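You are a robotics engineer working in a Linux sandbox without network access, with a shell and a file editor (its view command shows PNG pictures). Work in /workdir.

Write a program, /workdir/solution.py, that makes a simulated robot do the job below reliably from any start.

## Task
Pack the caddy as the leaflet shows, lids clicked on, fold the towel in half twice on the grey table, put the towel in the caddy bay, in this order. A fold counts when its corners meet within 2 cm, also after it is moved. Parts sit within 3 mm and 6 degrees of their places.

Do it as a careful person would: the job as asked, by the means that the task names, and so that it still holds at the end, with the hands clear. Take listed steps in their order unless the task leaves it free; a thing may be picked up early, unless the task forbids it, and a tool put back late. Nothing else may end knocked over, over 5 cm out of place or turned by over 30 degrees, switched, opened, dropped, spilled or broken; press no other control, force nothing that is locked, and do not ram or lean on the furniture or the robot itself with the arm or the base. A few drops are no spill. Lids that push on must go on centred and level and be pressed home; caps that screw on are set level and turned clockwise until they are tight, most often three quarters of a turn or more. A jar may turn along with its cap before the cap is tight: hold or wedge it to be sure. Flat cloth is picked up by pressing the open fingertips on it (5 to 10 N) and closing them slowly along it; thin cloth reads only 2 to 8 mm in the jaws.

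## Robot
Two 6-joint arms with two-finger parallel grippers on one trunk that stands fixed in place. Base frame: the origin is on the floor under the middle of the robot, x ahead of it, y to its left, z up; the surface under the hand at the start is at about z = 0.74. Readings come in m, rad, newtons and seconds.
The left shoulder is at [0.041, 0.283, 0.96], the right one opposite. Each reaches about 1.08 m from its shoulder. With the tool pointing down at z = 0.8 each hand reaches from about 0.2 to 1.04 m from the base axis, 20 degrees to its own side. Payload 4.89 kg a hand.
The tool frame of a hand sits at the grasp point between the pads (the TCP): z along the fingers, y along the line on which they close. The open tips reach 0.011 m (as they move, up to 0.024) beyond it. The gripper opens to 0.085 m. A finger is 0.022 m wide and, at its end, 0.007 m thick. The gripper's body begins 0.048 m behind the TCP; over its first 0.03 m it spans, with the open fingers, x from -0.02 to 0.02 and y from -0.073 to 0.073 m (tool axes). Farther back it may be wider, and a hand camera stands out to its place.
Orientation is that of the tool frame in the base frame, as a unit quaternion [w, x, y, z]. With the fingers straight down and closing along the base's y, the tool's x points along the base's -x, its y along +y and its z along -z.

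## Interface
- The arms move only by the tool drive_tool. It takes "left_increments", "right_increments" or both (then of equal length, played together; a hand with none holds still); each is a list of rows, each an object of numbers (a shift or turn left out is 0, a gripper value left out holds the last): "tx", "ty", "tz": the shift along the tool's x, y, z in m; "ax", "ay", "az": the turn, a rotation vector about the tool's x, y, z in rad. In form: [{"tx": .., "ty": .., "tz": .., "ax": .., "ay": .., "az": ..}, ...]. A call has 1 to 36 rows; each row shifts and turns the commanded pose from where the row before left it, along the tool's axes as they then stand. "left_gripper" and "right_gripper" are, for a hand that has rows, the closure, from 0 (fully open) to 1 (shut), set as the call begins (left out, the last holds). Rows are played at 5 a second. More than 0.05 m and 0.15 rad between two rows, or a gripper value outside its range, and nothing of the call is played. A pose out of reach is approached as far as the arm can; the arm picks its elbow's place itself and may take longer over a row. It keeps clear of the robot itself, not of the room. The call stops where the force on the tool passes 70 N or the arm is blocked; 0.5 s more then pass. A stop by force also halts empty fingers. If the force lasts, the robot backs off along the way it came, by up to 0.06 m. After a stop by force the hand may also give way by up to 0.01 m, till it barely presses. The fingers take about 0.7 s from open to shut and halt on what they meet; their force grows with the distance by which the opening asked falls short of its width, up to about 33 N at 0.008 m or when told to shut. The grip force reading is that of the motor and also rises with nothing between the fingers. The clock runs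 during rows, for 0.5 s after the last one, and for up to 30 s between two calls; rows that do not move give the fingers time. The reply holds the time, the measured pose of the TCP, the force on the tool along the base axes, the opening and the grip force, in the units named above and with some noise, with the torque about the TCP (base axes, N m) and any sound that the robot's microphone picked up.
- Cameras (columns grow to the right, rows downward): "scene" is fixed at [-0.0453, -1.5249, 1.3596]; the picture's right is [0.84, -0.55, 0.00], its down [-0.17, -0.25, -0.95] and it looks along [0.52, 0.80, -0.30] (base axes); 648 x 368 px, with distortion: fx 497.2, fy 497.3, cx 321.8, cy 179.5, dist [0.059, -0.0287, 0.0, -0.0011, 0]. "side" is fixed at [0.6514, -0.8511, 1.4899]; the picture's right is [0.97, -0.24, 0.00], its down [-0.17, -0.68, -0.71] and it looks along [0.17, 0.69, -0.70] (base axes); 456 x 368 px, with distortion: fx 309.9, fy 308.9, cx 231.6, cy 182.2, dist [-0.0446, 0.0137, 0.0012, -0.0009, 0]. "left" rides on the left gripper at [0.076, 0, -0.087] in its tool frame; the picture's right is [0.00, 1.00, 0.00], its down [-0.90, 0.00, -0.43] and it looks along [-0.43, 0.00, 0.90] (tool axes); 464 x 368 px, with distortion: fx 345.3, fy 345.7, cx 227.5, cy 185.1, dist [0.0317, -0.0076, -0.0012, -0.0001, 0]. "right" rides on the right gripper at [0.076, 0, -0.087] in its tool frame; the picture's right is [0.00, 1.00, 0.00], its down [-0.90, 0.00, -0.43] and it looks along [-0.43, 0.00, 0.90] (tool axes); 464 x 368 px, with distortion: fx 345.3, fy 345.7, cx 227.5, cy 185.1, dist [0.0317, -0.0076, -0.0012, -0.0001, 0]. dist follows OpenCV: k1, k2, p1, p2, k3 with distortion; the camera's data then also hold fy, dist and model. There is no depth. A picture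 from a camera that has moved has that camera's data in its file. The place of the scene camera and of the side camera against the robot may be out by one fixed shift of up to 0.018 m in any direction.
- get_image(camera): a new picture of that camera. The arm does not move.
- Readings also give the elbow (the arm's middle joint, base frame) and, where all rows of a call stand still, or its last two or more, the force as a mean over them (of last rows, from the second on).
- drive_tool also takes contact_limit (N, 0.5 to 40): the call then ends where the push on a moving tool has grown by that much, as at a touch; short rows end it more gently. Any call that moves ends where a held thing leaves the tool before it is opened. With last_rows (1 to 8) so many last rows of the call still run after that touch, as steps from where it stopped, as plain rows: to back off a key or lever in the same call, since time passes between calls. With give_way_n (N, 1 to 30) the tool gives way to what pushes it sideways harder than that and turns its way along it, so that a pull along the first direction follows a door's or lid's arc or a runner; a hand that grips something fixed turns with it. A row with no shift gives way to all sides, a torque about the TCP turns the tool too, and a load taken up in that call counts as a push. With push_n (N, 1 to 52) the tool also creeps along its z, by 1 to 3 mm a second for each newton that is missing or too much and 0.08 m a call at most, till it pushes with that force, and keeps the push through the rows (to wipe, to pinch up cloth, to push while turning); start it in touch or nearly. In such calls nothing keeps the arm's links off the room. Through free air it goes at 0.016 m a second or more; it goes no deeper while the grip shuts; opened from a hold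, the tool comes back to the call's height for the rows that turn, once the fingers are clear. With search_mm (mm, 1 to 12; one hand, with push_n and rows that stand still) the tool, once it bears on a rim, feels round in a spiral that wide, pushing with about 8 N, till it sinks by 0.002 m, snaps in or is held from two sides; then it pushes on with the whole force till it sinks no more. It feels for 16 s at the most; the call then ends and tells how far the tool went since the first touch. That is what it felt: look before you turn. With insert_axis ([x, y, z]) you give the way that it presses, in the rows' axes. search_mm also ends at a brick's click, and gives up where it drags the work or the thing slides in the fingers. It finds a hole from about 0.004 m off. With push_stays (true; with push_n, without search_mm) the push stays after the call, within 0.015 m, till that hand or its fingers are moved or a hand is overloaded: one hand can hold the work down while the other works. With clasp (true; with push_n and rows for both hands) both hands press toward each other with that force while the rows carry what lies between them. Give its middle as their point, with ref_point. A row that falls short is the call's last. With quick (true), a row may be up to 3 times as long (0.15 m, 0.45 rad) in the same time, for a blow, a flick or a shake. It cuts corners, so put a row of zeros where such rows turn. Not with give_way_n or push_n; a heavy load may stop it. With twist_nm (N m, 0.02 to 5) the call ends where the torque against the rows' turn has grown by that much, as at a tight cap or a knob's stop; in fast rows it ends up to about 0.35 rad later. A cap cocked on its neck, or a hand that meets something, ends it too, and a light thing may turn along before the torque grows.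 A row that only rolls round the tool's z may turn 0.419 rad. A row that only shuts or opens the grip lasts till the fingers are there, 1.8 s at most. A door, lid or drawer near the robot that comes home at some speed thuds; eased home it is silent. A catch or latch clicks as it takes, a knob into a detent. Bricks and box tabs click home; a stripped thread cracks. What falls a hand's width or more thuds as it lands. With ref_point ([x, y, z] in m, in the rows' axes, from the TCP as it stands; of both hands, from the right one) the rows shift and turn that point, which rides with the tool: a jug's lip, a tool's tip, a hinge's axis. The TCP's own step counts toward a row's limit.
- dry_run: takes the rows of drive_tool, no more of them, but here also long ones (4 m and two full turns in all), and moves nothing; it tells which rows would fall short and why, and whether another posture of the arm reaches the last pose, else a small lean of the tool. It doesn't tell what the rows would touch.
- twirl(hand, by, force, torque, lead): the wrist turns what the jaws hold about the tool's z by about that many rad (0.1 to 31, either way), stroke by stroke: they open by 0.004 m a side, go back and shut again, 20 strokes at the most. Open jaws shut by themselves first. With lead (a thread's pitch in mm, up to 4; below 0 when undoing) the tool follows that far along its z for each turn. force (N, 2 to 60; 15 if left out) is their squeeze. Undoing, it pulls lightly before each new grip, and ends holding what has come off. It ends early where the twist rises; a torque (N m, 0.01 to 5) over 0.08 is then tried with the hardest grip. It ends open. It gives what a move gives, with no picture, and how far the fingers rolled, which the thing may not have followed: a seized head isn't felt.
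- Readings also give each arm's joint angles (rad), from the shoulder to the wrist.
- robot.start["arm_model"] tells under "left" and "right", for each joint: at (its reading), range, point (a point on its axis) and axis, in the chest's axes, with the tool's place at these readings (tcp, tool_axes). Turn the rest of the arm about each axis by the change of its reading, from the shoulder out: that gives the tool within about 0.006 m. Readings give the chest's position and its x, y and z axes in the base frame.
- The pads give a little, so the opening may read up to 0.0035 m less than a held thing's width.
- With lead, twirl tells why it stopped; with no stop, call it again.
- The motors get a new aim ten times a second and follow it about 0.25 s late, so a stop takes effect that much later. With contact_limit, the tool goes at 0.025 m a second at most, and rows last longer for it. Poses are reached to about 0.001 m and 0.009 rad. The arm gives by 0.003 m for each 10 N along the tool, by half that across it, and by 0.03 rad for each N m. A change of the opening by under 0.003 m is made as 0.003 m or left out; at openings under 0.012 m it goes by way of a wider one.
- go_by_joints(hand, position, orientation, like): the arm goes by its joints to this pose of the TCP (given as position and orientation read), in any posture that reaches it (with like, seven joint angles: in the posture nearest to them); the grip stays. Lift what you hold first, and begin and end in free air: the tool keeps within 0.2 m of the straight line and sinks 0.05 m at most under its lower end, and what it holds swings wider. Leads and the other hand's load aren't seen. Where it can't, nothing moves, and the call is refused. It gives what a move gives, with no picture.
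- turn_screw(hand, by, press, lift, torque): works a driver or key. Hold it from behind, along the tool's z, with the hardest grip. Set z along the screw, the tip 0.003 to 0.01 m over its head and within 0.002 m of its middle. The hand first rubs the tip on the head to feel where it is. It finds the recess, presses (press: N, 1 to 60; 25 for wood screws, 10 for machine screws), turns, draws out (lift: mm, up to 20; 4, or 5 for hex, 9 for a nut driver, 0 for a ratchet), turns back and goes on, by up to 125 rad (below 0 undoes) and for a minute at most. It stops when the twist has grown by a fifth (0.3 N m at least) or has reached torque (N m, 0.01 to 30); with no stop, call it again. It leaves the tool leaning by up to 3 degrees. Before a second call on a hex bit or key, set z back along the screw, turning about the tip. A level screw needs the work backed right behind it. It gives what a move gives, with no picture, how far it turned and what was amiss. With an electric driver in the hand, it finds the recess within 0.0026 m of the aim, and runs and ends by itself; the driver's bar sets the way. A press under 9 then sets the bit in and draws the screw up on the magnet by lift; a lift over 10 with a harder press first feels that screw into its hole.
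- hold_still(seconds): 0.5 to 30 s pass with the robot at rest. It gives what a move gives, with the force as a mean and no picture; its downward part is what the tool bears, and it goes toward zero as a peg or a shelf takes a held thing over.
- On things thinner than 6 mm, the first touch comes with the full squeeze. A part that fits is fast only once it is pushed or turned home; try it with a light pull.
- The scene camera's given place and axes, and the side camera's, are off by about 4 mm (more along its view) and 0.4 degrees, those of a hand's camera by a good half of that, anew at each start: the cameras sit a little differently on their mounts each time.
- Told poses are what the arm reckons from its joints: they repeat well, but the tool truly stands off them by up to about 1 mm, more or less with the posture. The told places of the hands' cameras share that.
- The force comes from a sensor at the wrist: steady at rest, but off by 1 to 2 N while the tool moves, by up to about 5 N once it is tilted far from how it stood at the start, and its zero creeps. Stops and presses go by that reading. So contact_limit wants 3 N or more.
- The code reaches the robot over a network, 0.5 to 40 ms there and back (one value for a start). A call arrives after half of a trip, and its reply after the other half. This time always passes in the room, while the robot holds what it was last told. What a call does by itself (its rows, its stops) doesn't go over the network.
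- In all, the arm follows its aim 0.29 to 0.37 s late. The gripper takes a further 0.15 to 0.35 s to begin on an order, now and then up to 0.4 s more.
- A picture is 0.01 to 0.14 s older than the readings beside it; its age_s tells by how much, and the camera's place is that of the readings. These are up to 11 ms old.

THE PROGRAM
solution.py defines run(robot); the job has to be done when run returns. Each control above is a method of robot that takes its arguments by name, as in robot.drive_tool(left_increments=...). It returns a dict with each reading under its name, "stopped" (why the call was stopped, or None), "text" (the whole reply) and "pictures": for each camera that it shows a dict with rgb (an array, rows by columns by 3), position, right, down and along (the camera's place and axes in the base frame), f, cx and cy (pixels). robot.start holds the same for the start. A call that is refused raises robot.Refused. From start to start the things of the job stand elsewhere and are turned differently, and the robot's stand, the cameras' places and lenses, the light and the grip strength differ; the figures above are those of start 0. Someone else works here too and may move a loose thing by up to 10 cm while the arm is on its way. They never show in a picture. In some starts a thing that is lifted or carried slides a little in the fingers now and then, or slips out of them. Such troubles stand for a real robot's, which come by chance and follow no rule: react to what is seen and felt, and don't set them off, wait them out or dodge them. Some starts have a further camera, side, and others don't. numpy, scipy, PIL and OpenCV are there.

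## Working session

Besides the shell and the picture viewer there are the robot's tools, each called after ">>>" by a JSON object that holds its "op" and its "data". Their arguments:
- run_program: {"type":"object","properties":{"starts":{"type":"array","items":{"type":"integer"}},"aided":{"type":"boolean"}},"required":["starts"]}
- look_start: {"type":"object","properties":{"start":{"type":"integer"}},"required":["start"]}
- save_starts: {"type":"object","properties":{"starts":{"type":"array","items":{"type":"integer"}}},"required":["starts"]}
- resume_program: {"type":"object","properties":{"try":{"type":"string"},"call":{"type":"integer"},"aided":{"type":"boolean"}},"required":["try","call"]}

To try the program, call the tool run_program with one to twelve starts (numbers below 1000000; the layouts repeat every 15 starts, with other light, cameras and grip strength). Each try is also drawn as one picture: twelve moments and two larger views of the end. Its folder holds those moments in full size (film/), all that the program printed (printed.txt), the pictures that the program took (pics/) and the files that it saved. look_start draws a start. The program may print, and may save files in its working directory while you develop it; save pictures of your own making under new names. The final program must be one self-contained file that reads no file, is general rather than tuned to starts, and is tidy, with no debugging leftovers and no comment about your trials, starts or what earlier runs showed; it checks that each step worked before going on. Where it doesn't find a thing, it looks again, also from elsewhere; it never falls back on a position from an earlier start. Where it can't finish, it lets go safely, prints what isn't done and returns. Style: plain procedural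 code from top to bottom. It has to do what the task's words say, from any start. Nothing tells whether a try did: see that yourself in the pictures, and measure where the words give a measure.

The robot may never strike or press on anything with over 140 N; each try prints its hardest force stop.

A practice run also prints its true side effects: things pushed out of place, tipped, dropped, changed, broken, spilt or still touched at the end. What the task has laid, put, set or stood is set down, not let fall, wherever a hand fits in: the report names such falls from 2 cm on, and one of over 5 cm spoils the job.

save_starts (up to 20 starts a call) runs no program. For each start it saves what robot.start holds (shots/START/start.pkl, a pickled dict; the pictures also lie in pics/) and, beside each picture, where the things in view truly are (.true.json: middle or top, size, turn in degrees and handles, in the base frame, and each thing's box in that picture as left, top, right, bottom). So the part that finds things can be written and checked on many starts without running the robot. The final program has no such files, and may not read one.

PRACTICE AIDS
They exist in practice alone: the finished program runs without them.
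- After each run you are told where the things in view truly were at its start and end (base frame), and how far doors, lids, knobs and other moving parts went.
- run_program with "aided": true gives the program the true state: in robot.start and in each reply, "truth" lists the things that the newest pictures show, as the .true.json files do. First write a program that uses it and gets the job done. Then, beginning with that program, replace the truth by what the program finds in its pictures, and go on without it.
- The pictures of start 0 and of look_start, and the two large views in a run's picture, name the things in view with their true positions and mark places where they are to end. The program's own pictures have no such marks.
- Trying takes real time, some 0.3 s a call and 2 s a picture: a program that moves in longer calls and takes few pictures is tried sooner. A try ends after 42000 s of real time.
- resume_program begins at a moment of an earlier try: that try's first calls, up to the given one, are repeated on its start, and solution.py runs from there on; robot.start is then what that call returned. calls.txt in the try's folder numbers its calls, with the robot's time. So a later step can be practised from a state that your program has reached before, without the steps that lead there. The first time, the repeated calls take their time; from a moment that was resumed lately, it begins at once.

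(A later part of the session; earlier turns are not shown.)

```bash
cd /workdir && ls && md5sum final_033.py solution.py && diff -r src src_bak_033 | head -150
```

```text
__pycache__
build.sh
cases.py
cases19.py
diag.py
e1.py
e10.py
e11.py
e2.py
e3.py
e4.py
e5.py
e6.py
e7.py
e8.py
e9.py
e_towel_looped.py
e_towel_turnover.py
emb.py
ev33.py
fake.py
final.py
final_026.py
final_033.py
final_before_wrap.py
geo.py
lint.py
mont.py
noted.py
off.py
pics
pk.py
runs
shots
solution.py
src
src_bak_019
src_bak_020
src_bak_021
src_bak_022
src_bak_024
src_bak_026
src_bak_033
src_v1
start0
sub.py
t_acc.py
t_c.py
t_cb.py
t_cm.py
t_dr.py
t_e.py
t_ear.py
t_ear2.py
t_ear3.py
t_f.py
t_g.py
t_h.py
t_h2.py
t_hv.py
t_j.py
t_k.py
t_l.py
t_loop.py
t_m.py
t_model.py
t_n.py
t_o.py
t_pack.py
t_pd.py
t_plan.py
t_q.py
t_r.py
t_s.py
t_towel.py
t_u.py
t_v.py
t_vis.py
t_w.py
t_x.py
t_y.py
t_z.py
tc.py
tl.sh
v
6c33226e32c07ce0c7e727df230d66d5  final_033.py
376bd9d3bee1629c4bbff8bc10ab7d7c  solution.py
diff -r src/e_towel.py src_bak_033/e_towel.py
295,317d294
< def flatten_corner(points):
<     """A pinch leaves a corner's tip curled. Bend back the one that ends on top: both fingers press on it and close."""
<     way, yaw = heading(-135 * DEGREE), -45 * DEGREE
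<     bite, opening = ((0.025, 0.02), (0.026, 0.024), (0.021, 0.017))[state["variant"]]
<     tip = points[np.argmin(points @ way)]
<     alone("left", cloth_pose("left", tip, 0.13, yaw))
<     tip = edge_near("left", tip, way, 0.03)
<     note("tip", tip)
< 
<     def jaws(width, height):
<         return cloth_pose("left", tip + (bite - width / 2) * way, height, yaw, 12 * DEGREE * heading(yaw), width)
< 
<     move("left", jaws(opening, 0.06), jaws(opening, 0.025), opening=opening)
<     feel("left", jaws(opening, -0.001), 5.0, 0.003)
<     thick = tips_of("left")[2] - TABLE
<     for width in np.linspace(opening, 0.0, 4):
<         follow({"left": [jaws(width, thick)]}, rest=1, push_n=7, openings={"left": width})
<     note("flattening", thick, reading("left", "opening"))
<     peek("shut")
<     unpinch(["left"], opening=0.036)
<     peek("flattened")
< 
< 
488,490c465
<                 outline = towel_outline(survey("left", (x, y), 0.48))
<                 peek("spread", ["left"])
<                 if not lies_open(outline[0]):
---
>                 if not lies_open(towel_outline(survey("left", (x, y), 0.48))[0]):
492d466
<             flatten_corner(outline[0])
Only in src: x13.py
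Only in src: x14.py
Only in src: x15.py
Only in src: x16.py
Only in src: x17.py
```

```bash
cd /workdir && cat src/e_towel.py
```

```text
# ---------------------------------------------------------------- handling cloth

def cloth_pose(hand, point, height, yaw, lean=(0.0, 0.0), opening=0.004):
    """The pose with the fingertips at a height over a table point, leaning outward as far as the reach needs."""
    pose = np.array([*point[:2], TABLE + height, *lean, yaw])
    outward = unit(pose[:2] - PAN_AXIS[hand][:2])
    for _ in range(50):
        if spare_reach(hand, backed(pose, tip_reach(opening))) >= 0.012:
            break
        pose[3:5] += DEGREE * outward
    return within_reach(hand, backed(pose, tip_reach(opening)), 0.008)


def level_pose(point, height, roll, opening):
    """The nearly level pose, one finger over the other, with the lower fingertip at a height over a table point."""
    middle = np.array([*point, TABLE + height]) + opening / 2 * np.array([np.cos(LEVEL), 0.0, np.sin(LEVEL)])
    return backed(np.array([*middle, LEVEL, 0.0, roll]), tip_reach(opening))


def holding_hem(hem, roll, layers=0, opening=AJAR):
    """The pose of a hand that has the towel's hem between its fingers, over so many layers of cloth."""
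    return level_pose(hem + (HEM_DEPTH, 0.0), 0.0105 + layers * LAYER, roll, opening)


def over(hand, height):
    """The hand's pose with the fingertips at least this high."""
    return cloth_pose(hand, tips_of(hand), max(height, tips_of(hand)[2] - TABLE), pose_of(hand)[5])


def stand_by(hand):
    """Where a hand waits while the other works on the towel."""
    return pose_at((0.47, state["middle"] + 0.05 + SIDE[hand] * 0.4, 1.02), -SIDE[hand] * 55 * DEGREE, 20 * DEGREE)


def alone(hand, *poses, opening=FULL_OPENING):
    """Bring one empty hand through poses over the towel while the other stands by."""
    other = HANDS[hand == "left"]
    move_hands({hand: [over(hand, 0.2), *poses], other: [over(other, 0.2)] + [stand_by(other)] * len(poses)},
               openings={hand: opening, other: FULL_OPENING}, rest=1)


def survey(hand, point, height, tilt=0.0):
    """One hand's view of the towel from over a point."""
    alone(hand, cloth_pose(hand, np.array(point), height, 0.0, (tilt, 0.0)))
    return look(hand)


def nudge(hand, spot, by):
    """Draw the towel away from the robot, or toward it, with a fingertip."""
    alone(hand, *(cloth_pose(hand, spot, height, 0.0) for height in (0.07, 0.03)), opening=0.0)
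    feel(hand, cloth_pose(hand, spot, -0.001, 0.0), 4.0)
    follow({hand: [shifted(pose_of(hand), (by, 0.0, 0.0))]}, step=0.006, push_n=5)


def edge_near(hand, point, way, aside):
    """Where the hand's camera sees the towel's edge stand out farthest against a direction, near a point."""
    points, seen = towel_outline(look(hand))
    ahead, across = relative((*point, bearing(way)), points).T
    near = seen & (np.abs(ahead) < 0.045) & (np.abs(across) < aside)
    if not near.any():
        raise Trouble("the towel isn't where it was seen")
    return points[near & (ahead < ahead[near].min() + 0.0015)].mean(0)


def pinch(hand, point, way, about, bite, aside=0.03):
    """Pinch the towel at a point of its edge: one finger holds it down while the other sweeps the edge up against it.

    The way leads into the cloth, and the hand's yaw stays near the one given.
    """
    opening, yaw = bite + 0.016, about + wrapped(bearing(way) - np.pi / 2 - about, np.pi)
    move(hand, over(hand, 0.13), cloth_pose(hand, point, 0.13, yaw), opening=FULL_OPENING, rest=1)
    edge = edge_near(hand, point, way, aside)
    note("close look", (edge - point) * 1000)

    def jaws(width, height, tilt=0.0):
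        return cloth_pose(hand, edge + (bite - width / 2 * np.cos(tilt)) * way, height - width / 2 * np.sin(tilt),
                          yaw, tilt * way, width)

    move(hand, jaws(opening, 0.06), jaws(opening, 0.04), opening=opening)
    if not feel(hand, jaws(opening, 0.016), 6.0, 0.005):
        feel(hand, jaws(opening, -0.001), 6.0, 0.003)
    thick = tips_of(hand)[2] - TABLE
    note("pressed", thick, reading(hand, "force"))
    for width in np.linspace(opening, 0.0, 5)[int(thick < 0.0045):]:
        tilt = np.arcsin(np.clip((thick - 0.002) / (width + 0.007), 0.0, 0.4))
        follow({hand: [jaws(width, thick, tilt)]}, rest=1, push_n=7, openings={hand: width})
    state["pinching"].add(hand)
    peek("pinched")
    check_grips()


def take_hem(hems, rolls, opening):
    """Grip the towel by its faces where its hem overhangs the table: the lower finger goes under it and lifts it."""
    edge, paths = state["edge"] - 0.005, {}
    for hand, (x, y) in hems.items():
        stops = ((x - 0.04, 0.03), (x - 0.035, -0.034), (edge, -0.034))
        paths[hand] = [over(hand, 0.12), cloth_pose(hand, (edge - 0.02, y), 0.14, rolls[hand], (LEVEL / 2, 0.0)),
                       *(level_pose((ahead, y), height, rolls[hand], opening) for ahead, height in stops)]
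    move_hands(paths, openings=dict.fromkeys(hems, opening), step=0.03, rest=1)
    peek("under")
    move_hands({hand: [level_pose((edge, hem[1]), 0.0105, rolls[hand], opening),
                       holding_hem(hem, rolls[hand], opening=opening)] for hand, hem in hems.items()}, step=0.012)
    wait(hems, 1, AJAR)
    move_hands({hand: [holding_hem(hem, rolls[hand])] for hand, hem in hems.items()})
    wait(hems, 1, 0.0)
    state["pinching"] |= set(hems)
    peek("clasped", list(hems))
    check_grips()


def leave_hem(hands):
    state["pinching"] -= set(hands)
    wait(hands, 1, AJAR)
    peek("opened")
    move_hands({hand: [shifted(pose_of(hand), (-0.055, 0.0, 0.0))] for hand in hands}, step=0.014)


def check_grips():
    note("holding", [(hand, reading(hand, "opening"), reading(hand, "force")) for hand in state["pinching"]])
    if any(reading(hand, "opening") < 0.001 for hand in state["pinching"]):
        raise Trouble("the towel isn't in the fingers")


def haul(paths, step=0.04, rest=0):
    """Move the hands that hold the towel."""
    if not follow(paths, step=step, rest=rest):
        raise Trouble("the towel slipped or caught: " + state["reply"]["stopped"])
    check_grips()


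def unpinch(hands, away=(0.0, 0.0, 0.03), opening=0.05):
    state["pinching"] -= set(hands)
    wait(hands, 1, opening)
    move_hands({hand: [shifted(pose_of(hand), away)] for hand in hands}, step=0.015)


def lay_off():
    """Lay the towel on the table from whichever hand still holds it."""
    holding = [hand for hand in HANDS if hand in state["pinching"] and reading(hand, "opening") > 0.001][:1]
    for hand in state["pinching"] - set(holding):
        set_jaws(hand, 0.05)
    state["pinching"] = set(holding)
    for hand in holding:
        other, y = HANDS[hand == "left"], state["middle"]
        move(other, over(other, 0.2), stand_by(other))
        move(hand, over(hand, 0.5), cloth_pose(hand, (0.76, y - 0.04), 0.5, 0.0),
             cloth_pose(hand, (0.76, y + 0.22), 0.03, 0.0))
        unpinch([hand])


def abreast(span, y, yaws, stops):
    """Paths for both hands side by side; each stop is an x, a height and a tilt away from the robot."""
    return {hand: [cloth_pose(hand, (x, y + SIDE[hand] * span / 2), height, yaw * DEGREE, (tilt * DEGREE, 0.0))
                   for x, height, tilt in stops] for hand, yaw in zip(HANDS, yaws)}


def drape(span, drop, y, yaws, hems, height):
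    """Holding two corners a span apart, let the towel hang before the table, then draw it out over the edge.

    The hems are the x at which its lower end is to lie, on the left and on the right.
    """
    haul({hand: [over(hand, 0.12)] for hand in HANDS})
    edge, top = state["edge"], max(drop + 0.03, 0.34)
    haul(abreast(span, y, yaws, [(edge + 0.05, top, 0), (edge - 0.08, top, 0), (edge - 0.08, drop - 0.1, 0)]), rest=1)
    peek("hang2")
    haul({hand: abreast(span, y, yaws, [(edge + 0.1, drop / 2.5, 0), (hem + drop - 0.05, height + 0.02, 0),
                                        (hem + drop, height, 0)])[hand] for hand, hem in zip(HANDS, hems)}, 0.035)
    peek("draped")


# ---------------------------------------------------------------- spreading the towel

def pull_out(points):
    """Lift the towel out of the caddy by its middle and lay it on the table."""
    caddy = state["caddy"]
    spot = placed(caddy, np.clip(relative(caddy, points.mean(0)), (-0.05, -0.085), (0.02, 0.085)))
    alone("right", *(cloth_pose("right", spot, height, caddy[2]) for height in (0.25, 0.08)), opening=0.06)
    feel("right", cloth_pose("right", spot, 0.004, caddy[2], opening=0.06), 6.0)
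    for width in (0.04, 0.02, 0.0):
        wait(["right"], 2, width, push_n=7)
    state["pinching"].add("right")
    haul({"right": [over("right", 0.08), cloth_pose("right", spot - (0.04, 0.0), 0.5, 0.0)]}, 0.02)
    lay_off()


def inward(points, tip):
    """The way into the cloth from a corner of its outline."""
    return unit(unit(points[np.abs(length(points - tip) - 0.03) < 0.005] - tip).mean(0))


def flaw(corner):
    """How unlike a flat corner of the towel a corner of its outline is."""
    return abs(corner["angle"] - 88 * DEGREE) / 3 + 150 * corner["crooked"]


def first_corner(points, seen):
    """The tip to take the towel up by, and the way into the cloth: a flat corner, well in reach and not yet tried.

    One that hangs over the table's edge is drawn onto the table.
    """
    edge = state["edge"]

    def cost(corner):
        x, tried = corner["tip"][0], sum(length(corner["tip"] - tip) < 0.03 for tip in state["tried"])
        return flaw(corner) + 0.3 * (x < edge + 0.008) + 15 * max(0.0, x - 0.9) + 0.5 * tried

    for _ in range(3):
        corners = towel_corners(points, seen)
        note("heap corners", [(corner["tip"], round(corner["angle"] / DEGREE), round(flaw(corner), 2), round(cost(corner), 2)) for corner in sorted(corners, key=cost)])
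        tip = min(corners, key=cost)["tip"] if corners else points[np.argmax(points[:, 1])]
        if tip[0] > edge + 0.008:
            state["tried"].append(tip)
            return tip, inward(points, tip)
        nudge("left", np.maximum(tip + 0.12 * inward(points, tip), (edge + 0.03, -np.inf)), edge + 0.045 - tip[0])
        note("dragged", tip)
        points, seen = towel_outline(survey("left", (edge + 0.03, points[:, 1].mean()), 0.48))
    raise Trouble("no corner of the towel comes to lie on the table")


def trail():
    """Let the towel hang from the left hand and draw it out along the table; gives its outline and its trailing end."""
    y, here = state["middle"] + 0.06, tips_of("left")
    move("right", stand_by("right"))
    haul({"left": [over("left", 0.06), cloth_pose("left", (0.72, here[1] - 0.08), DIAGONAL + 0.01, 0.0),
                   cloth_pose("left", (0.7, y - 0.18), DIAGONAL + 0.01, 0.0)]}, rest=3)
    haul({"left": [cloth_pose("left", (0.7, y - 0.16), DIAGONAL - 0.05, 0.0),
                   cloth_pose("left", (0.72, y - 0.07), DIAGONAL - 0.08, 0.0),
                   cloth_pose("left", (0.8, y + 0.25), 0.11, 0.0), cloth_pose("left", (0.82, y + 0.32), 0.04, 0.0)]})
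    move("right", cloth_pose("right", (0.66, y - 0.07), 0.28, 0.0), rest=1)
    points, seen = towel_outline(look("right"))
    peek("trailed")
    return points, points[np.argmax(length(points - tips_of("left")[:2]) * seen)]


def lay_triangle(points, tip):
    """With the trailing end in the right hand, drape the towel over its diagonal.

    Gives its outline then, and the corners that lie clear on the robot's side of the diagonal, from the left hand on.
    """
    span = DIAGONAL - 2 * BITE - 0.018
    pinch("right", tip, inward(points, tip), 30 * DEGREE, BITE)
    drape(span, 0.21, state["middle"] + span / 2 - 0.11, (-30, 30), [state["edge"] + 0.05] * 2, 0.012)
    unpinch(["right"])
    held = tips_of("left")
    haul({"left": [cloth_pose("left", held, 0.02, 0.0, (0.0, -20 * DEGREE))],
          "right": [cloth_pose("right", (0.66, held[1] - 0.24), 0.28, 0.0)]}, rest=1)
    wait(["right"], 1, FULL_OPENING)
    points, seen = towel_outline(look("right"))
    note("triangle corners", [(corner["tip"], length(corner["tip"] - held[:2]), round(corner["angle"] / DEGREE), round(flaw(corner), 2)) for corner in towel_corners(points, seen)])
    tips = [corner["tip"] for corner in towel_corners(points, seen) if flaw(corner) < 0.4
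            and abs(corner["angle"] - np.pi / 2) < 12 * DEGREE
            and state["edge"] + 0.008 < corner["tip"][0] < held[0] - 0.1]
    return points, sorted(tips, key=lambda tip: length(tip - held[:2]))


def spread(points, seen):
    """Find two corners across the towel, from them the two of a short side, and lay it out by those.

    The short side must belong to the triangle's upper flap; under that flap it is bent and looks shorter.
    """
    tip, way = first_corner(points, seen)
    for _ in range(5):
        pinch("left", tip, way, 45 * DEGREE, BITE)
        points, tip = trail()
        note("trail length", length(tip - tips_of("left")[:2]), tip)
        if length(tip - tips_of("left")[:2]) > DIAGONAL - BITE - 0.04:
            points, tips = lay_triangle(points, tip)
            note("beneath", [length(tip - tips_of("left")[:2]) for tip in tips])
            if tips and 0.228 < length(tips[0] - tips_of("left")[:2]) < 0.27:
                break
            points, tip = (points, tips[-1]) if tips else trail()
        way = inward(points, tip)
        unpinch(["left"])
        move("right", stand_by("right"))
    else:
        raise Trouble("can't make out a short side of the towel")
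    inset, hem = BITE / np.sqrt(2), state["edge"] - OVERHANG - 0.002
    pinch("right", tips[0], inward(points, tips[0]), 60 * DEGREE, BITE)
    drape(TOWEL_WIDTH - 2 * inset - 0.006, TOWEL_LENGTH - inset, state["middle"], (60, 70), (hem - 0.014, hem), 0.012)
    unpinch(HANDS)


# ---------------------------------------------------------------- folding

def lies_open(points):
    """Whether the towel lies spread out, with a short side along the table's edge."""
    left, right = (points[np.argmax(points @ (-1, SIDE[hand]))] for hand in HANDS)
    area = cv2.contourArea(points.astype(np.float32)) / (TOWEL_LENGTH * TOWEL_WIDTH)
    note("near corners", left, right, length(left - right), "area", area)
    off = np.abs((left + right) / 2 - (state["edge"] - OVERHANG, state["middle"]))
    return (area > 0.72 and abs(length(left - right) - TOWEL_WIDTH + 0.01) < 0.03 and abs(left[0] - right[0]) < 0.045
            and np.all(off < (0.06, 0.05)))


def flatten_corner(points):
    """A pinch leaves a corner's tip curled. Bend back the one that ends on top: both fingers press on it and close."""
    way, yaw = heading(-135 * DEGREE), -45 * DEGREE
    bite, opening = ((0.025, 0.02), (0.026, 0.024), (0.021, 0.017))[state["variant"]]
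    tip = points[np.argmin(points @ way)]
    alone("left", cloth_pose("left", tip, 0.13, yaw))
    tip = edge_near("left", tip, way, 0.03)
    note("tip", tip)

    def jaws(width, height):
        return cloth_pose("left", tip + (bite - width / 2) * way, height, yaw, 12 * DEGREE * heading(yaw), width)

    move("left", jaws(opening, 0.06), jaws(opening, 0.025), opening=opening)
    feel("left", jaws(opening, -0.001), 5.0, 0.003)
    thick = tips_of("left")[2] - TABLE
    for width in np.linspace(opening, 0.0, 4):
        follow({"left": [jaws(width, thick)]}, rest=1, push_n=7, openings={"left": width})
    note("flattening", thick, reading("left", "opening"))
    peek("shut")
    unpinch(["left"], opening=0.036)
    peek("flattened")


def overhanging_corners():
    """See to it that the near hem of the open towel hangs flat and a little over the table's edge; gives its corners.

    It is seen aslant from the front, so that a hem that droops looks as long as it is.
    """
    edge = state["edge"]
    for allowed in (0.007, 0.007, 0.009, 0.011, 0.013, 0.013):
        outline = towel_outline(survey("right", (edge - 0.16, state["middle"] + 0.005), 0.22, 15 * DEGREE))
        corners = {hand: square_corner(*outline, (-1, SIDE[hand])) + (0.005, 0.0) for hand in HANDS}
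        note("hem corners", corners)
        peek("hem", ["right"])
        misses = np.array([edge - OVERHANG - 0.008 - corners[hand][0] for hand in HANDS])
        if max(np.abs(misses).max(), np.ptp(misses)) < allowed:
            if max(missing_tip(*outline, (-1, SIDE[hand])) for hand in HANDS) > 0.0175:
                raise Trouble("a corner of the towel is turned in")
            return corners
        for hand, miss in zip(HANDS, misses):
            if abs(miss) > 0.0035:
                leading = max(edge + (0.3 if miss > 0 else 0.02 - miss), corners[hand][0] + 0.02)
                nudge(hand, (leading, corners[hand][1] - SIDE[hand] * 0.03), miss)
    raise Trouble("the towel's hem doesn't come to lie over the table's edge")


def first_fold():
    """Take the near corners, draw the towel out by them, and bring them back over the other two."""
    corners = overhanging_corners()
    y, edge, span = state["middle"], state["edge"], TOWEL_WIDTH - 2 * HEM_INSET
    take_hem({hand: corners[hand] - (0.0, SIDE[hand] * HEM_INSET) for hand in HANDS}, ROLLS, 0.065)
    longer = np.zeros(2)
    for allowed in (0.006, 0.008, 0.011):
        drape(span, TOWEL_LENGTH - HEM_DEPTH - 0.008, y, (-90, 90), edge - OVERHANG + 0.008 + longer, 0.035)
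        haul(abreast(span, y, (-90, 90), [(edge + 0.3, 0.07, 0), (edge + 0.2, 0.125, 0), (edge + 0.125, 0.125, 0),
                                          (edge + 0.06, 0.1, 15), (edge + 0.015, 0.055, 40)]), 0.03, 1)
        seen = [(*towel_outline(look(hand)), (-1, SIDE[hand])) for hand in HANDS]
        if max(missing_tip(*corner) for corner in seen) > 0.013:
            raise Trouble("a corner of the towel is turned in")
        left, right = lower = np.array([square_corner(*corner, 0.03) for corner in seen])
        note("lower corners", lower.tolist())
        peek("back")
        misses = edge - OVERHANG - lower[:, 0]
        longer += np.clip(misses, -0.03, 0.03)
        if (max(np.abs(misses).max(), np.ptp(misses)) < allowed
                and abs(left[1] - right[1] - TOWEL_WIDTH - 0.003) < 0.014):
            break
    else:
        raise Trouble("the towel doesn't come to lie straight")
    y, xs = right[1] + TOWEL_WIDTH / 2 + 0.001, lower[:, 0] + 0.002 - np.clip(longer, -0.008, 0.008)
    haul({hand: [holding_hem(np.array([x, y + SIDE[hand] * span / 2]), ROLLS[hand], 1)] for hand, x in zip(HANDS, xs)},
         0.015, 1)
    peek("over")
    leave_hem(HANDS)


def folded_corners(view, folds, facing=0.0, z=TABLE + LAYER):
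    """Check the folded towel and give its outline's corners: near right, far right, far left, near left.

    Its hems lie at the near end when one faces along the heading given.
    """
    points, seen = towel_outline(view, z)
    frame = (0.0, 0.0, facing + wrapped(cv2.minAreaRect(points.astype(np.float32))[2] * DEGREE - facing, np.pi / 2))
    corners = placed(frame, [square_corner(relative(frame, points), seen, way)
                             for way in ((-1, -1), (1, -1), (1, 1), (-1, 1))])
    sides, width = length(corners - np.roll(corners, -1, 0)), TOWEL_WIDTH / folds
    ways = unit(corners[[1, 3]] - corners[0])
    ledges = [ledge(view, z, corners[0], *pair) for pair in (ways, ways[::-1])]
    note("rectangle", sides, "ledges", np.array(ledges), "angle", wrapped(frame[2] - facing) / DEGREE)
    if np.any(np.abs(sides - (0.213, width + 0.008, 0.213, width - 0.007)) > (0.02, 0.025, 0.02, 0.03)):
        raise Trouble("the towel isn't folded in half")
    if np.hypot(*ledges) > 0.018:
        raise Trouble("the towel's corners don't meet")
    return corners


def second_fold(corners):
    """Turn the left half of the folded towel over onto the right half, like a page."""
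    near_right, far_right, far_left, near_left = corners
    leftward, away = unit(near_left - near_right), unit(far_left - near_left)
    inset, depth = 0.036, 0.022
    move("right", over("right", 0.3))
    take_hem({"left": near_left - inset * leftward}, {"left": np.pi / 2}, 0.07)
    if reading("left", "opening") > 0.00525:
        leave_hem(["left"])
        inset += 0.016
        take_hem({"left": near_left - inset * leftward}, {"left": np.pi / 2}, 0.07)
    for bite in (0.04, 0.046, 0.052):
        pinch("right", far_left - depth * away, -leftward, 0.0, bite, 0.006)
        if reading("right", "opening") > 0.0055:
            break
        unpinch(["right"], opening=bite + 0.025)
    else:
        raise Trouble("can't pinch both layers of the towel")
    goals = {"left": holding_hem(near_right + (inset + 0.008) * leftward - 0.004 * away, -np.pi / 2, 2),
             "right": cloth_pose("right", far_right - depth * away + (bite - 0.005) * leftward, 0.024,
                                 pose_of("right")[5], 15 * DEGREE * leftward)}
    paths = {}
    for hand, goal in goals.items():
        start = pose_of(hand)
        bow = np.array([-0.008 * (hand == "right"), 0.0, 0.39 * abs(goal[1] - start[1]), 0.0, 0.0, 0.0])
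        paths[hand] = []
        for angle in np.linspace(0, np.pi, 13)[1:]:
            pose = start + (1 - np.cos(angle)) / 2 * (goal - start) + np.sin(angle) * bow
            pose[5] = start[5] + angle / np.pi * (goal - start)[5]
            paths[hand].append(pose)
    haul(paths, rest=1)
    peek("over")
    unpinch(["right"], (*(-0.055 * leftward), 0.02), bite + 0.01)
    move("right", over("right", 0.15))
    peek("far let go", ["right"])
    leave_hem(["left"])


def stow_towel(corners):
    """Take the folded towel by its hem and draw it over the wall into the bay, the same side up."""
    caddy, inset = state["caddy"], 0.03
    take_hem({"right": corners[0] + inset * unit(corners[3] - corners[0])}, {"right": -np.pi / 2}, 0.08)
    if reading("right", "opening") < 0.0079:
        raise Trouble("not all four layers of the towel reach its corner")
    y, lean = tips_of("right")[1], 40 * DEGREE * heading(caddy[2] + np.pi / 2)

    def in_bay(along, height, share):
        point = placed(caddy, (TOWEL_WIDTH / 4 - 0.005 - inset, along))
        return cloth_pose("right", point, height, caddy[2], share * lean)

    low = 0.02
    while clearance(obstacles(), "right", in_bay(-0.073, low, 1.0), 0.032) < 0.003:
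        low += 0.002
    note("low", low)
    haul({"right": [cloth_pose("right", (state["edge"] + 0.025, y), 0.09, -np.pi / 2, (45 * DEGREE, 0.0)),
                    cloth_pose("right", (state["edge"] + 0.085, y), 0.21, -np.pi / 2),
                    in_bay(max(relative(caddy, (0.7, y))[1], 0.22), 0.22, 0.0)]}, 0.03, 1)
    stops = [(0.19, 0.2, 0.2), (0.1, 0.16, 0.6), (0.03, 0.12, 0.9), (-0.04, low + 0.025, 1.0), (-0.073, low, 1.0)]
    haul({"right": [in_bay(*stop) for stop in stops]}, 0.02, 1)
    peek("in bay")
    state["pinching"] = set()
    wait(["right"], 1, 0.032)
    move("right", raised(backed(pose_of("right"), 0.05), 0.005), step=0.012)
    view = view_from(pose_at((*placed(caddy, (0.095, -0.09)), 1.06), caddy[2], -20 * DEGREE))
    peek("end", ["right"])
    folded_corners(view, 2, caddy[2] + np.pi / 2, TABLE + 4 * LAYER)
    if np.any(np.abs(relative(caddy, towel_outline(view, TABLE + 4 * LAYER)[0])) > (0.106, 0.146)):
        raise Trouble("the towel hangs over the bay's wall")


def towel_on_table():
    """See where the towel lies, and get it out of the caddy if it is in there; gives the y of its middle."""
    for hand in sorted(HANDS, key=lambda hand: -tips_of(hand)[2]):
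        lookout = overview_pose(hand) if hand == "left" else above_caddy()
        move(hand, over(hand, 0.2), lookout, opening=FULL_OPENING, rest=1)
    points = find_towel(look("right"), 0.01)
    if points is not None and np.all(np.abs(relative(state["caddy"], points)) < (0.085, 0.13), axis=1).sum() > 15:
        pull_out(points)
        peek("pulled out")
        return state["middle"] + 0.05
    points = find_towel(look("left"), 0.01)
    if points is None:
        points = search_for("towel", lambda view: find_towel(view, 0.01))
    return points[:, 1].mean()


def fold_and_stow():
    state["middle"] = y = max(0.02, placed(state["caddy"], [(-0.096, 0.1375), (0.165, 0.1375)])[:, 1].max() + 0.24)
    state.update(towel=[], tried=[])
    x = state["edge"] + 0.03
    for setbacks in range(9):
        try:
            lay_off()
            outline = towel_outline(survey("left", (x, towel_on_table()), 0.48))
            peek("survey", ["left"])
            if setbacks % 3 == 2 or not lies_open(outline[0]):
                spread(*outline)
                outline = towel_outline(survey("left", (x, y), 0.48))
                peek("spread", ["left"])
                if not lies_open(outline[0]):
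                    raise Trouble("the towel doesn't lie open")
            flatten_corner(outline[0])
            first_fold()
            view = survey("right", (x, y), 0.24)
            peek("fold1", ["right"])
            second_fold(folded_corners(view, 1))
            view = survey("right", (x, y - 0.12), 0.2)
            peek("fold2", ["right"])
            stow_towel(folded_corners(view, 2))
            return
        except Trouble as trouble:
            print("Trying again:", trouble)
    raise Trouble("gave up on the towel after several tries")
```

```bash
cd /workdir && cp final_033.py solution.py && md5sum solution.py; cat ev33.py; cat build.sh; cat src/dev.py; cat src/x14.py; cat src/x17.py
```

```text
6c33226e32c07ce0c7e727df230d66d5  solution.py
import numpy as np
D={144:([.714,-.498],[[.842,-.429],[.843,-.496],[.844,-.564]],[.69,-.663],[[.842,-.395],[.842,-.463],[.845,-.53],[.844,-.598]],[[0.772,-0.61,0.759],[0.771,-0.606,0.753],[0.774,-0.603,0.747],[0.774,-0.608,0.767]]),
145:([.73,-.34],[[.861,-.276],[.858,-.344],[.856,-.412]],[.701,-.503],[[.86,-.241],[.859,-.311],[.857,-.378],[.856,-.446]],[[0.783,-0.455,0.758],[0.783,-0.443,0.752],[0.784,-0.446,0.747],[0.782,-0.447,0.775]]),
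146:([.737,-.308],[[.863,-.235],[.865,-.302],[.868,-.371]],[.717,-.473],[[.861,-.201],[.865,-.269],[.867,-.337],[.869,-.405]],[[0.797,-0.407,0.77],[0.799,-0.408,0.747],[0.796,-0.413,0.752],[0.797,-0.406,0.761]]),
147:([.72,-.371],[[.84,-.288],[.847,-.356],[.856,-.423]],[.714,-.537],[[.835,-.255],[.844,-.322],[.852,-.388],[.858,-.456]],[[0.788,-0.475,0.759],[0.792,-0.468,0.754],[0.793,-0.468,0.747],[0.788,-0.462,0.775]]),
148:([.731,-.451],[[.858,-.38],[.859,-.448],[.862,-.516]],[.709,-.614],[[.857,-.345],[.859,-.414],[.859,-.482],[.862,-.549]],[[0.796,-0.55,0.747],[0.792,-0.551,0.771],[0.794,-0.556,0.758],[0.794,-0.551,0.753]]),
149:([.719,-.31],[[.846,-.238],[.848,-.306],[.85,-.374]],[.699,-.474],[[.844,-.205],[.847,-.272],[.849,-.34],[.851,-.408]],[[0.79,-0.404,0.753],[0.787,-0.411,0.756],[0.787,-0.411,0.762],[0.788,-0.417,0.751]]),
150:([.73,-.371],[[.865,-.317],[.857,-.385],[.85,-.453]],[.685,-.53],[[.868,-.283],[.862,-.351],[.854,-.418],[.846,-.486]],[[0.769,-0.488,0.758],[0.772,-0.485,0.753],[0.775,-0.481,0.747],[0.773,-0.482,0.774]]),
151:([.729,-.416],[[.863,-.358],[.858,-.426],[.852,-.494]],[.69,-.576],[[.865,-.324],[.861,-.392],[.854,-.458],[.85,-.528]],[[0.778,-0.522,0.759],[0.78,-0.519,0.752],[0.782,-0.524,0.747],[0.777,-0.52,0.774]]),
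153:([.735,-.447],[[.861,-.374],[.864,-.441],[.866,-.509]],[.716,-.611],[[.86,-.338],[.861,-.408],[.865,-.475],[.867,-.544]],[[0.798,-0.554,0.76],[0.798,-0.547,0.753],[0.8,-0.546,0.747],[0.796,-0.546,0.776]]),
154:([.735,-.448],[[.863,-.38],[.864,-.448],[.863,-.516]],[.711,-.612],[[.863,-.345],[.863,-.413],[.863,-.481],[.864,-.55]],[[0.788,-0.557,0.761],[0.792,-0.553,0.756],[0.793,-0.555,0.747],[0.79,-0.547,0.776]]),
155:([.74,-.31],[[.869,-.242],[.869,-.31],[.869,-.378]],[.713,-.474],[[.869,-.208],[.87,-.276],[.869,-.343],[.868,-.413]],[[0.797,-0.408,0.768],[0.801,-0.412,0.747],[0.793,-0.415,0.752],[0.79,-0.412,0.761]])}
for s,(bay,dv,w,b,c) in D.items():
    bay,dv,w,b,c=map(np.array,(bay,dv,w,b,c))
    v=dv[0]-dv[2]; v/=np.linalg.norm(v); u=np.array([v[1],-v[0]]); m=dv.mean(0)
    be=[np.linalg.norm(b[k]-m-(1.5-k)*.068*v)*1000 for k in range(4)]
    we=np.linalg.norm(w-(m+(-.0253-.1286)*u-.1635*v))*1000
    d=c[:,None]-c
    print(s,'bottles',np.round(be,1),'watch %.1f'%we,'corners xy %.0f  3d %.0f'%(1000*np.linalg.norm(d[...,:2],axis=-1).max(),1000*np.linalg.norm(d,axis=-1).max()))
#!/bin/bash
cd /workdir
cat src/a_head.py src/b_motion.py src/c_vision.py src/d_pack.py src/d2_rescue.py src/d3_steps.py src/e_towel.py src/z_run.py > noted.py
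grep -vE '^\s*(note|peek)\(' noted.py > final.py
cat noted.py src/dev.py $@ > solution.py
python3 -m py_compile solution.py final.py


# ======== development only
import pickle as _pk, time as _time, sys as _sys, builtins as _bi
np.set_printoptions(precision=4, suppress=True, linewidth=200)
_LOG=open('log.txt','w'); _N=[0,0]
def print(*a):
    t=state.get('reply',{}).get('t',0)
    s=' '.join(('%.4f'%x if isinstance(x,(float,np.floating)) else str(x)) for x in a).replace('np.float64','').replace('np.float32','')
    _LOG.write('[%6.1f c%d] %s\n'%(t,_N[1],s)); _LOG.flush()
    if s.startswith('Not done'): _bi.print(s)
note=print
def _stack(): 
    f=_sys._getframe(2); o=[]
    while f and f.f_code.co_name!='run':
        if f.f_code.co_name not in('w','attempt','move_hands','follow','drive','<lambda>','stow_next'): o.append(f.f_code.co_name)
        f=f.f_back
    return '<'.join(o[:4])
class _R:
    def __init__(s,r): s.r=r; s.start=r.start; s.Refused=r.Refused
    def drive_tool(s,**k):
        _N[1]+=1; r=s.r.drive_tool(**k)
        ex=[l for l in r['text'].split('\n') if not l.startswith(('left','right','chest','t:'))]
        ex=[l[:260] for l in ex if 'changed by as much as was asked' not in l]
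        if ex: state['reply']=r; print('   !',_stack(),ex)
        return r
    def get_image(s,camera):
        _N[1]+=1; r=s.r.get_image(camera=camera); _N[0]+=1
        tag=_stack().split('<'); tag=tag[1] if tag[0]=='look' and len(tag)>1 else tag[0]
        st={k:v for k,v in state.items() if k not in('robot','reply')}
        _pk.dump((r['pictures'][camera],r.get('truth'),{k:v for k,v in state['reply'].items() if k not in('pictures','truth')},st),open('%03d_%s_%s.pkl'%(_N[1],camera,tag),'wb'))
        state['truth']=r.get('truth')
        return r
    def __getattr__(s,n): return getattr(s.r,n)
def _trace(n,show=True):
    f=globals()[n]
    def w(*a,**k):
        r=f(*a,**k)
        print(n,*[x for x in a if isinstance(x,(str,tuple,float))],'->',r if show else '')
        return r
    w.__name__=n; globals()[n]=w
for _n in ('find_caddy','find_rack','find_dividers','read_leaflet','pick','sight'): _trace(_n)
_cal=calibrate
def calibrate():
    _cal(); print('calibrated',state['caddy'],state['mount']['right']*1000,'edge',state['edge'])
_run=run
def run(robot):
    t=_time.time()
    try: _run(_R(robot))
    except Exception:
        import traceback; print(traceback.format_exc()); raise
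    finally: print('wall',_time.time()-t)
def peek(tag,own=()):
    if 'truth' not in state['robot'].start: return
    idle=[h for h in HANDS if tips_of(h)[0]<0.6 and tips_of(h)[2]>0.95 and h not in state['pinching']]
    t=[]
    for cam in list(own)+idle[:1]+['scene']:
        _N[1]+=1; r=state['robot'].r.get_image(camera=cam)
        cv2.imwrite('%03d_%s_%s.png'%(_N[1],cam,tag.replace(' ','')),r['pictures'][cam]['rgb'][:,:,::-1] if cam=='scene' else r['pictures'][cam]['rgb'][::-1,::-1,::-1])
        t=[x for x in r['truth'] if x['name']=='towel']
        if t and (cam not in own or idle==[] and cam=='x' or cam==own[-1] and tag!='clasped'): break
    if t:
        c=np.array(t[0]['own_corners']); d=np.round(1000*length(c[:,None]-c)[np.triu_indices(4,1)]).astype(int)
        print('PEEK',tag,np.round(1000*(c-[0,0,TABLE])).astype(int).tolist(),'d',d.tolist(),'open',t[0]['lies_open'],'top',round(1000*(t[0]['top_z']-TABLE)),'tips',[np.round(1000*(tips_of(h)-[0,0,TABLE])).astype(int).tolist() for h in HANDS if h in state['pinching']])
    else: print('PEEK',tag,'not seen')

_drv=drive
CAP=[1500]
def drive(*a,**k):
    if state['reply'].get('t',0)>CAP[0]: print('CAP reached'); raise SystemExit
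    return _drv(*a,**k)
_dt=fold_and_stow
def fold_and_stow():
    print('PACKED'); CAP[0]=state['reply']['t']+900
    try: _dt()
    except SystemExit: pass

def _run(robot):
    state.clear()
    state.update(robot=robot, reply=robot.start, heard="", white={}, mount={hand: np.zeros(6) for hand in HANDS},
                 racked=[], failed=[], filled=[], fallen={}, loose={}, stowed=set(), mouth={}, towel=[], held=None,
                 pinching=set())
    state['variant']=int(robot.start['pictures']['left']['rgb'].astype(int).sum())%3
    try:
        take_stock()
        print('PACKED variant',state['variant']); CAP[0]=335; _dt()
    except Trouble as t: print('STOPPED',t)
    except SystemExit: pass

def _init(robot):
    state.clear()
    state.update(robot=robot, reply=robot.start, heard="", white={}, mount={hand: np.zeros(6) for hand in HANDS},
                 racked=[], failed=[], filled=[], fallen={}, loose={}, stowed=set(), mouth={}, towel=[], held=None, pinching=set())
    state['edge']=0.5958; state['middle']=0.02
def side(tag,p,yaw=-45):
    w=heading(yaw*DEGREE)
    pose=pose_at((*(np.array(p)-0.03*w),TABLE+0.065),yaw*DEGREE,42*DEGREE)
    move('left',over('left',0.15),at_height(pose,0.92),pose,opening=FULL_OPENING,rest=2)
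    peek(tag,['left'])
def _run(robot):
    _init(robot)
    wait(HANDS,1)
    pts=towel_outline(look('left'))[0]
    crease_corner(pts,'left',0.002,0.026)
    side('after',(0.97,0.13)); side('after2',(0.97,0.14),-80)
    crease_corner(pts,'left',0.002,0.02)
    side('afterb',(0.97,0.13)); side('afterb2',(0.97,0.14),-80)
    for l in open('log.txt'): _bi.print(l[:110].rstrip())
```

```bash
cd /workdir && ls runs | tail -80 | tr '\n' ' '; echo; ls runs/043_start63; wc -l final_033.py
```

```text
026_start136 026_start137 026_start138 026_start139 026_start140 026_start141 026_start142 026_start143 027_start134 028_start135 029_start135 030_start135 031_start135 032_start135 033_start144 033_start145 033_start146 033_start147 033_start148 033_start149 033_start150 033_start151 033_start152 033_start153 033_start154 033_start155 034_start153 035_start1 035_start16 035_start18 035_start19 035_start23 035_start3 035_start31 035_start33 035_start34 035_start38 035_start4 035_start8 036_start31 037_start31 038_start121 038_start123 038_start124 038_start128 038_start16 038_start18 038_start19 038_start31 038_start33 038_start34 038_start4 038_start8 039_start1 039_start121 039_start123 039_start124 039_start16 039_start18 039_start19 039_start3 039_start33 039_start34 039_start4 039_start8 040_start124 041_start124 042_start124 043_start123 043_start124 043_start16 043_start18 043_start19 043_start3 043_start33 043_start4 043_start48 043_start49 043_start63 043_start64 
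003_right_view_from.pkl
005_right_calibrate.pkl
007_right_calibrate.pkl
009_right_calibrate.pkl
011_right_calibrate.pkl
013_right_calibrate.pkl
015_right_view_from.pkl
017_right_view_from.pkl
019_right_view_from.pkl
022_right_towel_on_table.pkl
023_left_towel_on_table.pkl
025_right_view_from.pkl
027_right_view_from.pkl
029_left_survey.pkl
030_left_survey.png
032_left_edge_near.pkl
036_right_towel_on_table.pkl
037_left_towel_on_table.pkl
039_right_view_from.pkl
041_right_view_from.pkl
043_right_view_from.pkl
045_right_view_from.pkl
047_right_view_from.pkl
049_left_survey.pkl
050_left_survey.png
052_left_edge_near.pkl
061_right_pinched.png
068_right_towel_on_table.pkl
069_left_towel_on_table.pkl
071_right_view_from.pkl
073_right_view_from.pkl
075_right_view_from.pkl
077_right_view_from.pkl
079_right_view_from.pkl
081_left_survey.pkl
084_right_towel_on_table.pkl
085_left_towel_on_table.pkl
087_right_view_from.pkl
089_right_view_from.pkl
091_right_view_from.pkl
093_right_view_from.pkl
095_right_view_from.pkl
097_left_survey.pkl
100_right_towel_on_table.pkl
101_left_towel_on_table.pkl
103_right_view_from.pkl
105_right_view_from.pkl
107_right_view_from.pkl
109_right_view_from.pkl
111_right_view_from.pkl
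113_left_survey.pkl
116_right_towel_on_table.pkl
117_left_towel_on_table.pkl
119_right_view_from.pkl
121_right_view_from.pkl
123_left_survey.pkl
124_left_survey.png
126_left_edge_near.pkl
130_right_towel_on_table.pkl
131_left_towel_on_table.pkl
133_right_view_from.pkl
135_right_view_from.pkl
137_left_survey.pkl
138_left_survey.png
140_left_edge_near.pkl
146_right_towel_on_table.pkl
147_left_towel_on_table.pkl
149_right_view_from.pkl
151_right_view_from.pkl
153_left_survey.pkl
154_left_survey.png
156_left_edge_near.pkl
calls.txt
film
film.png
log.txt
pics
printed.txt
solution.py
2384 final_033.py
```

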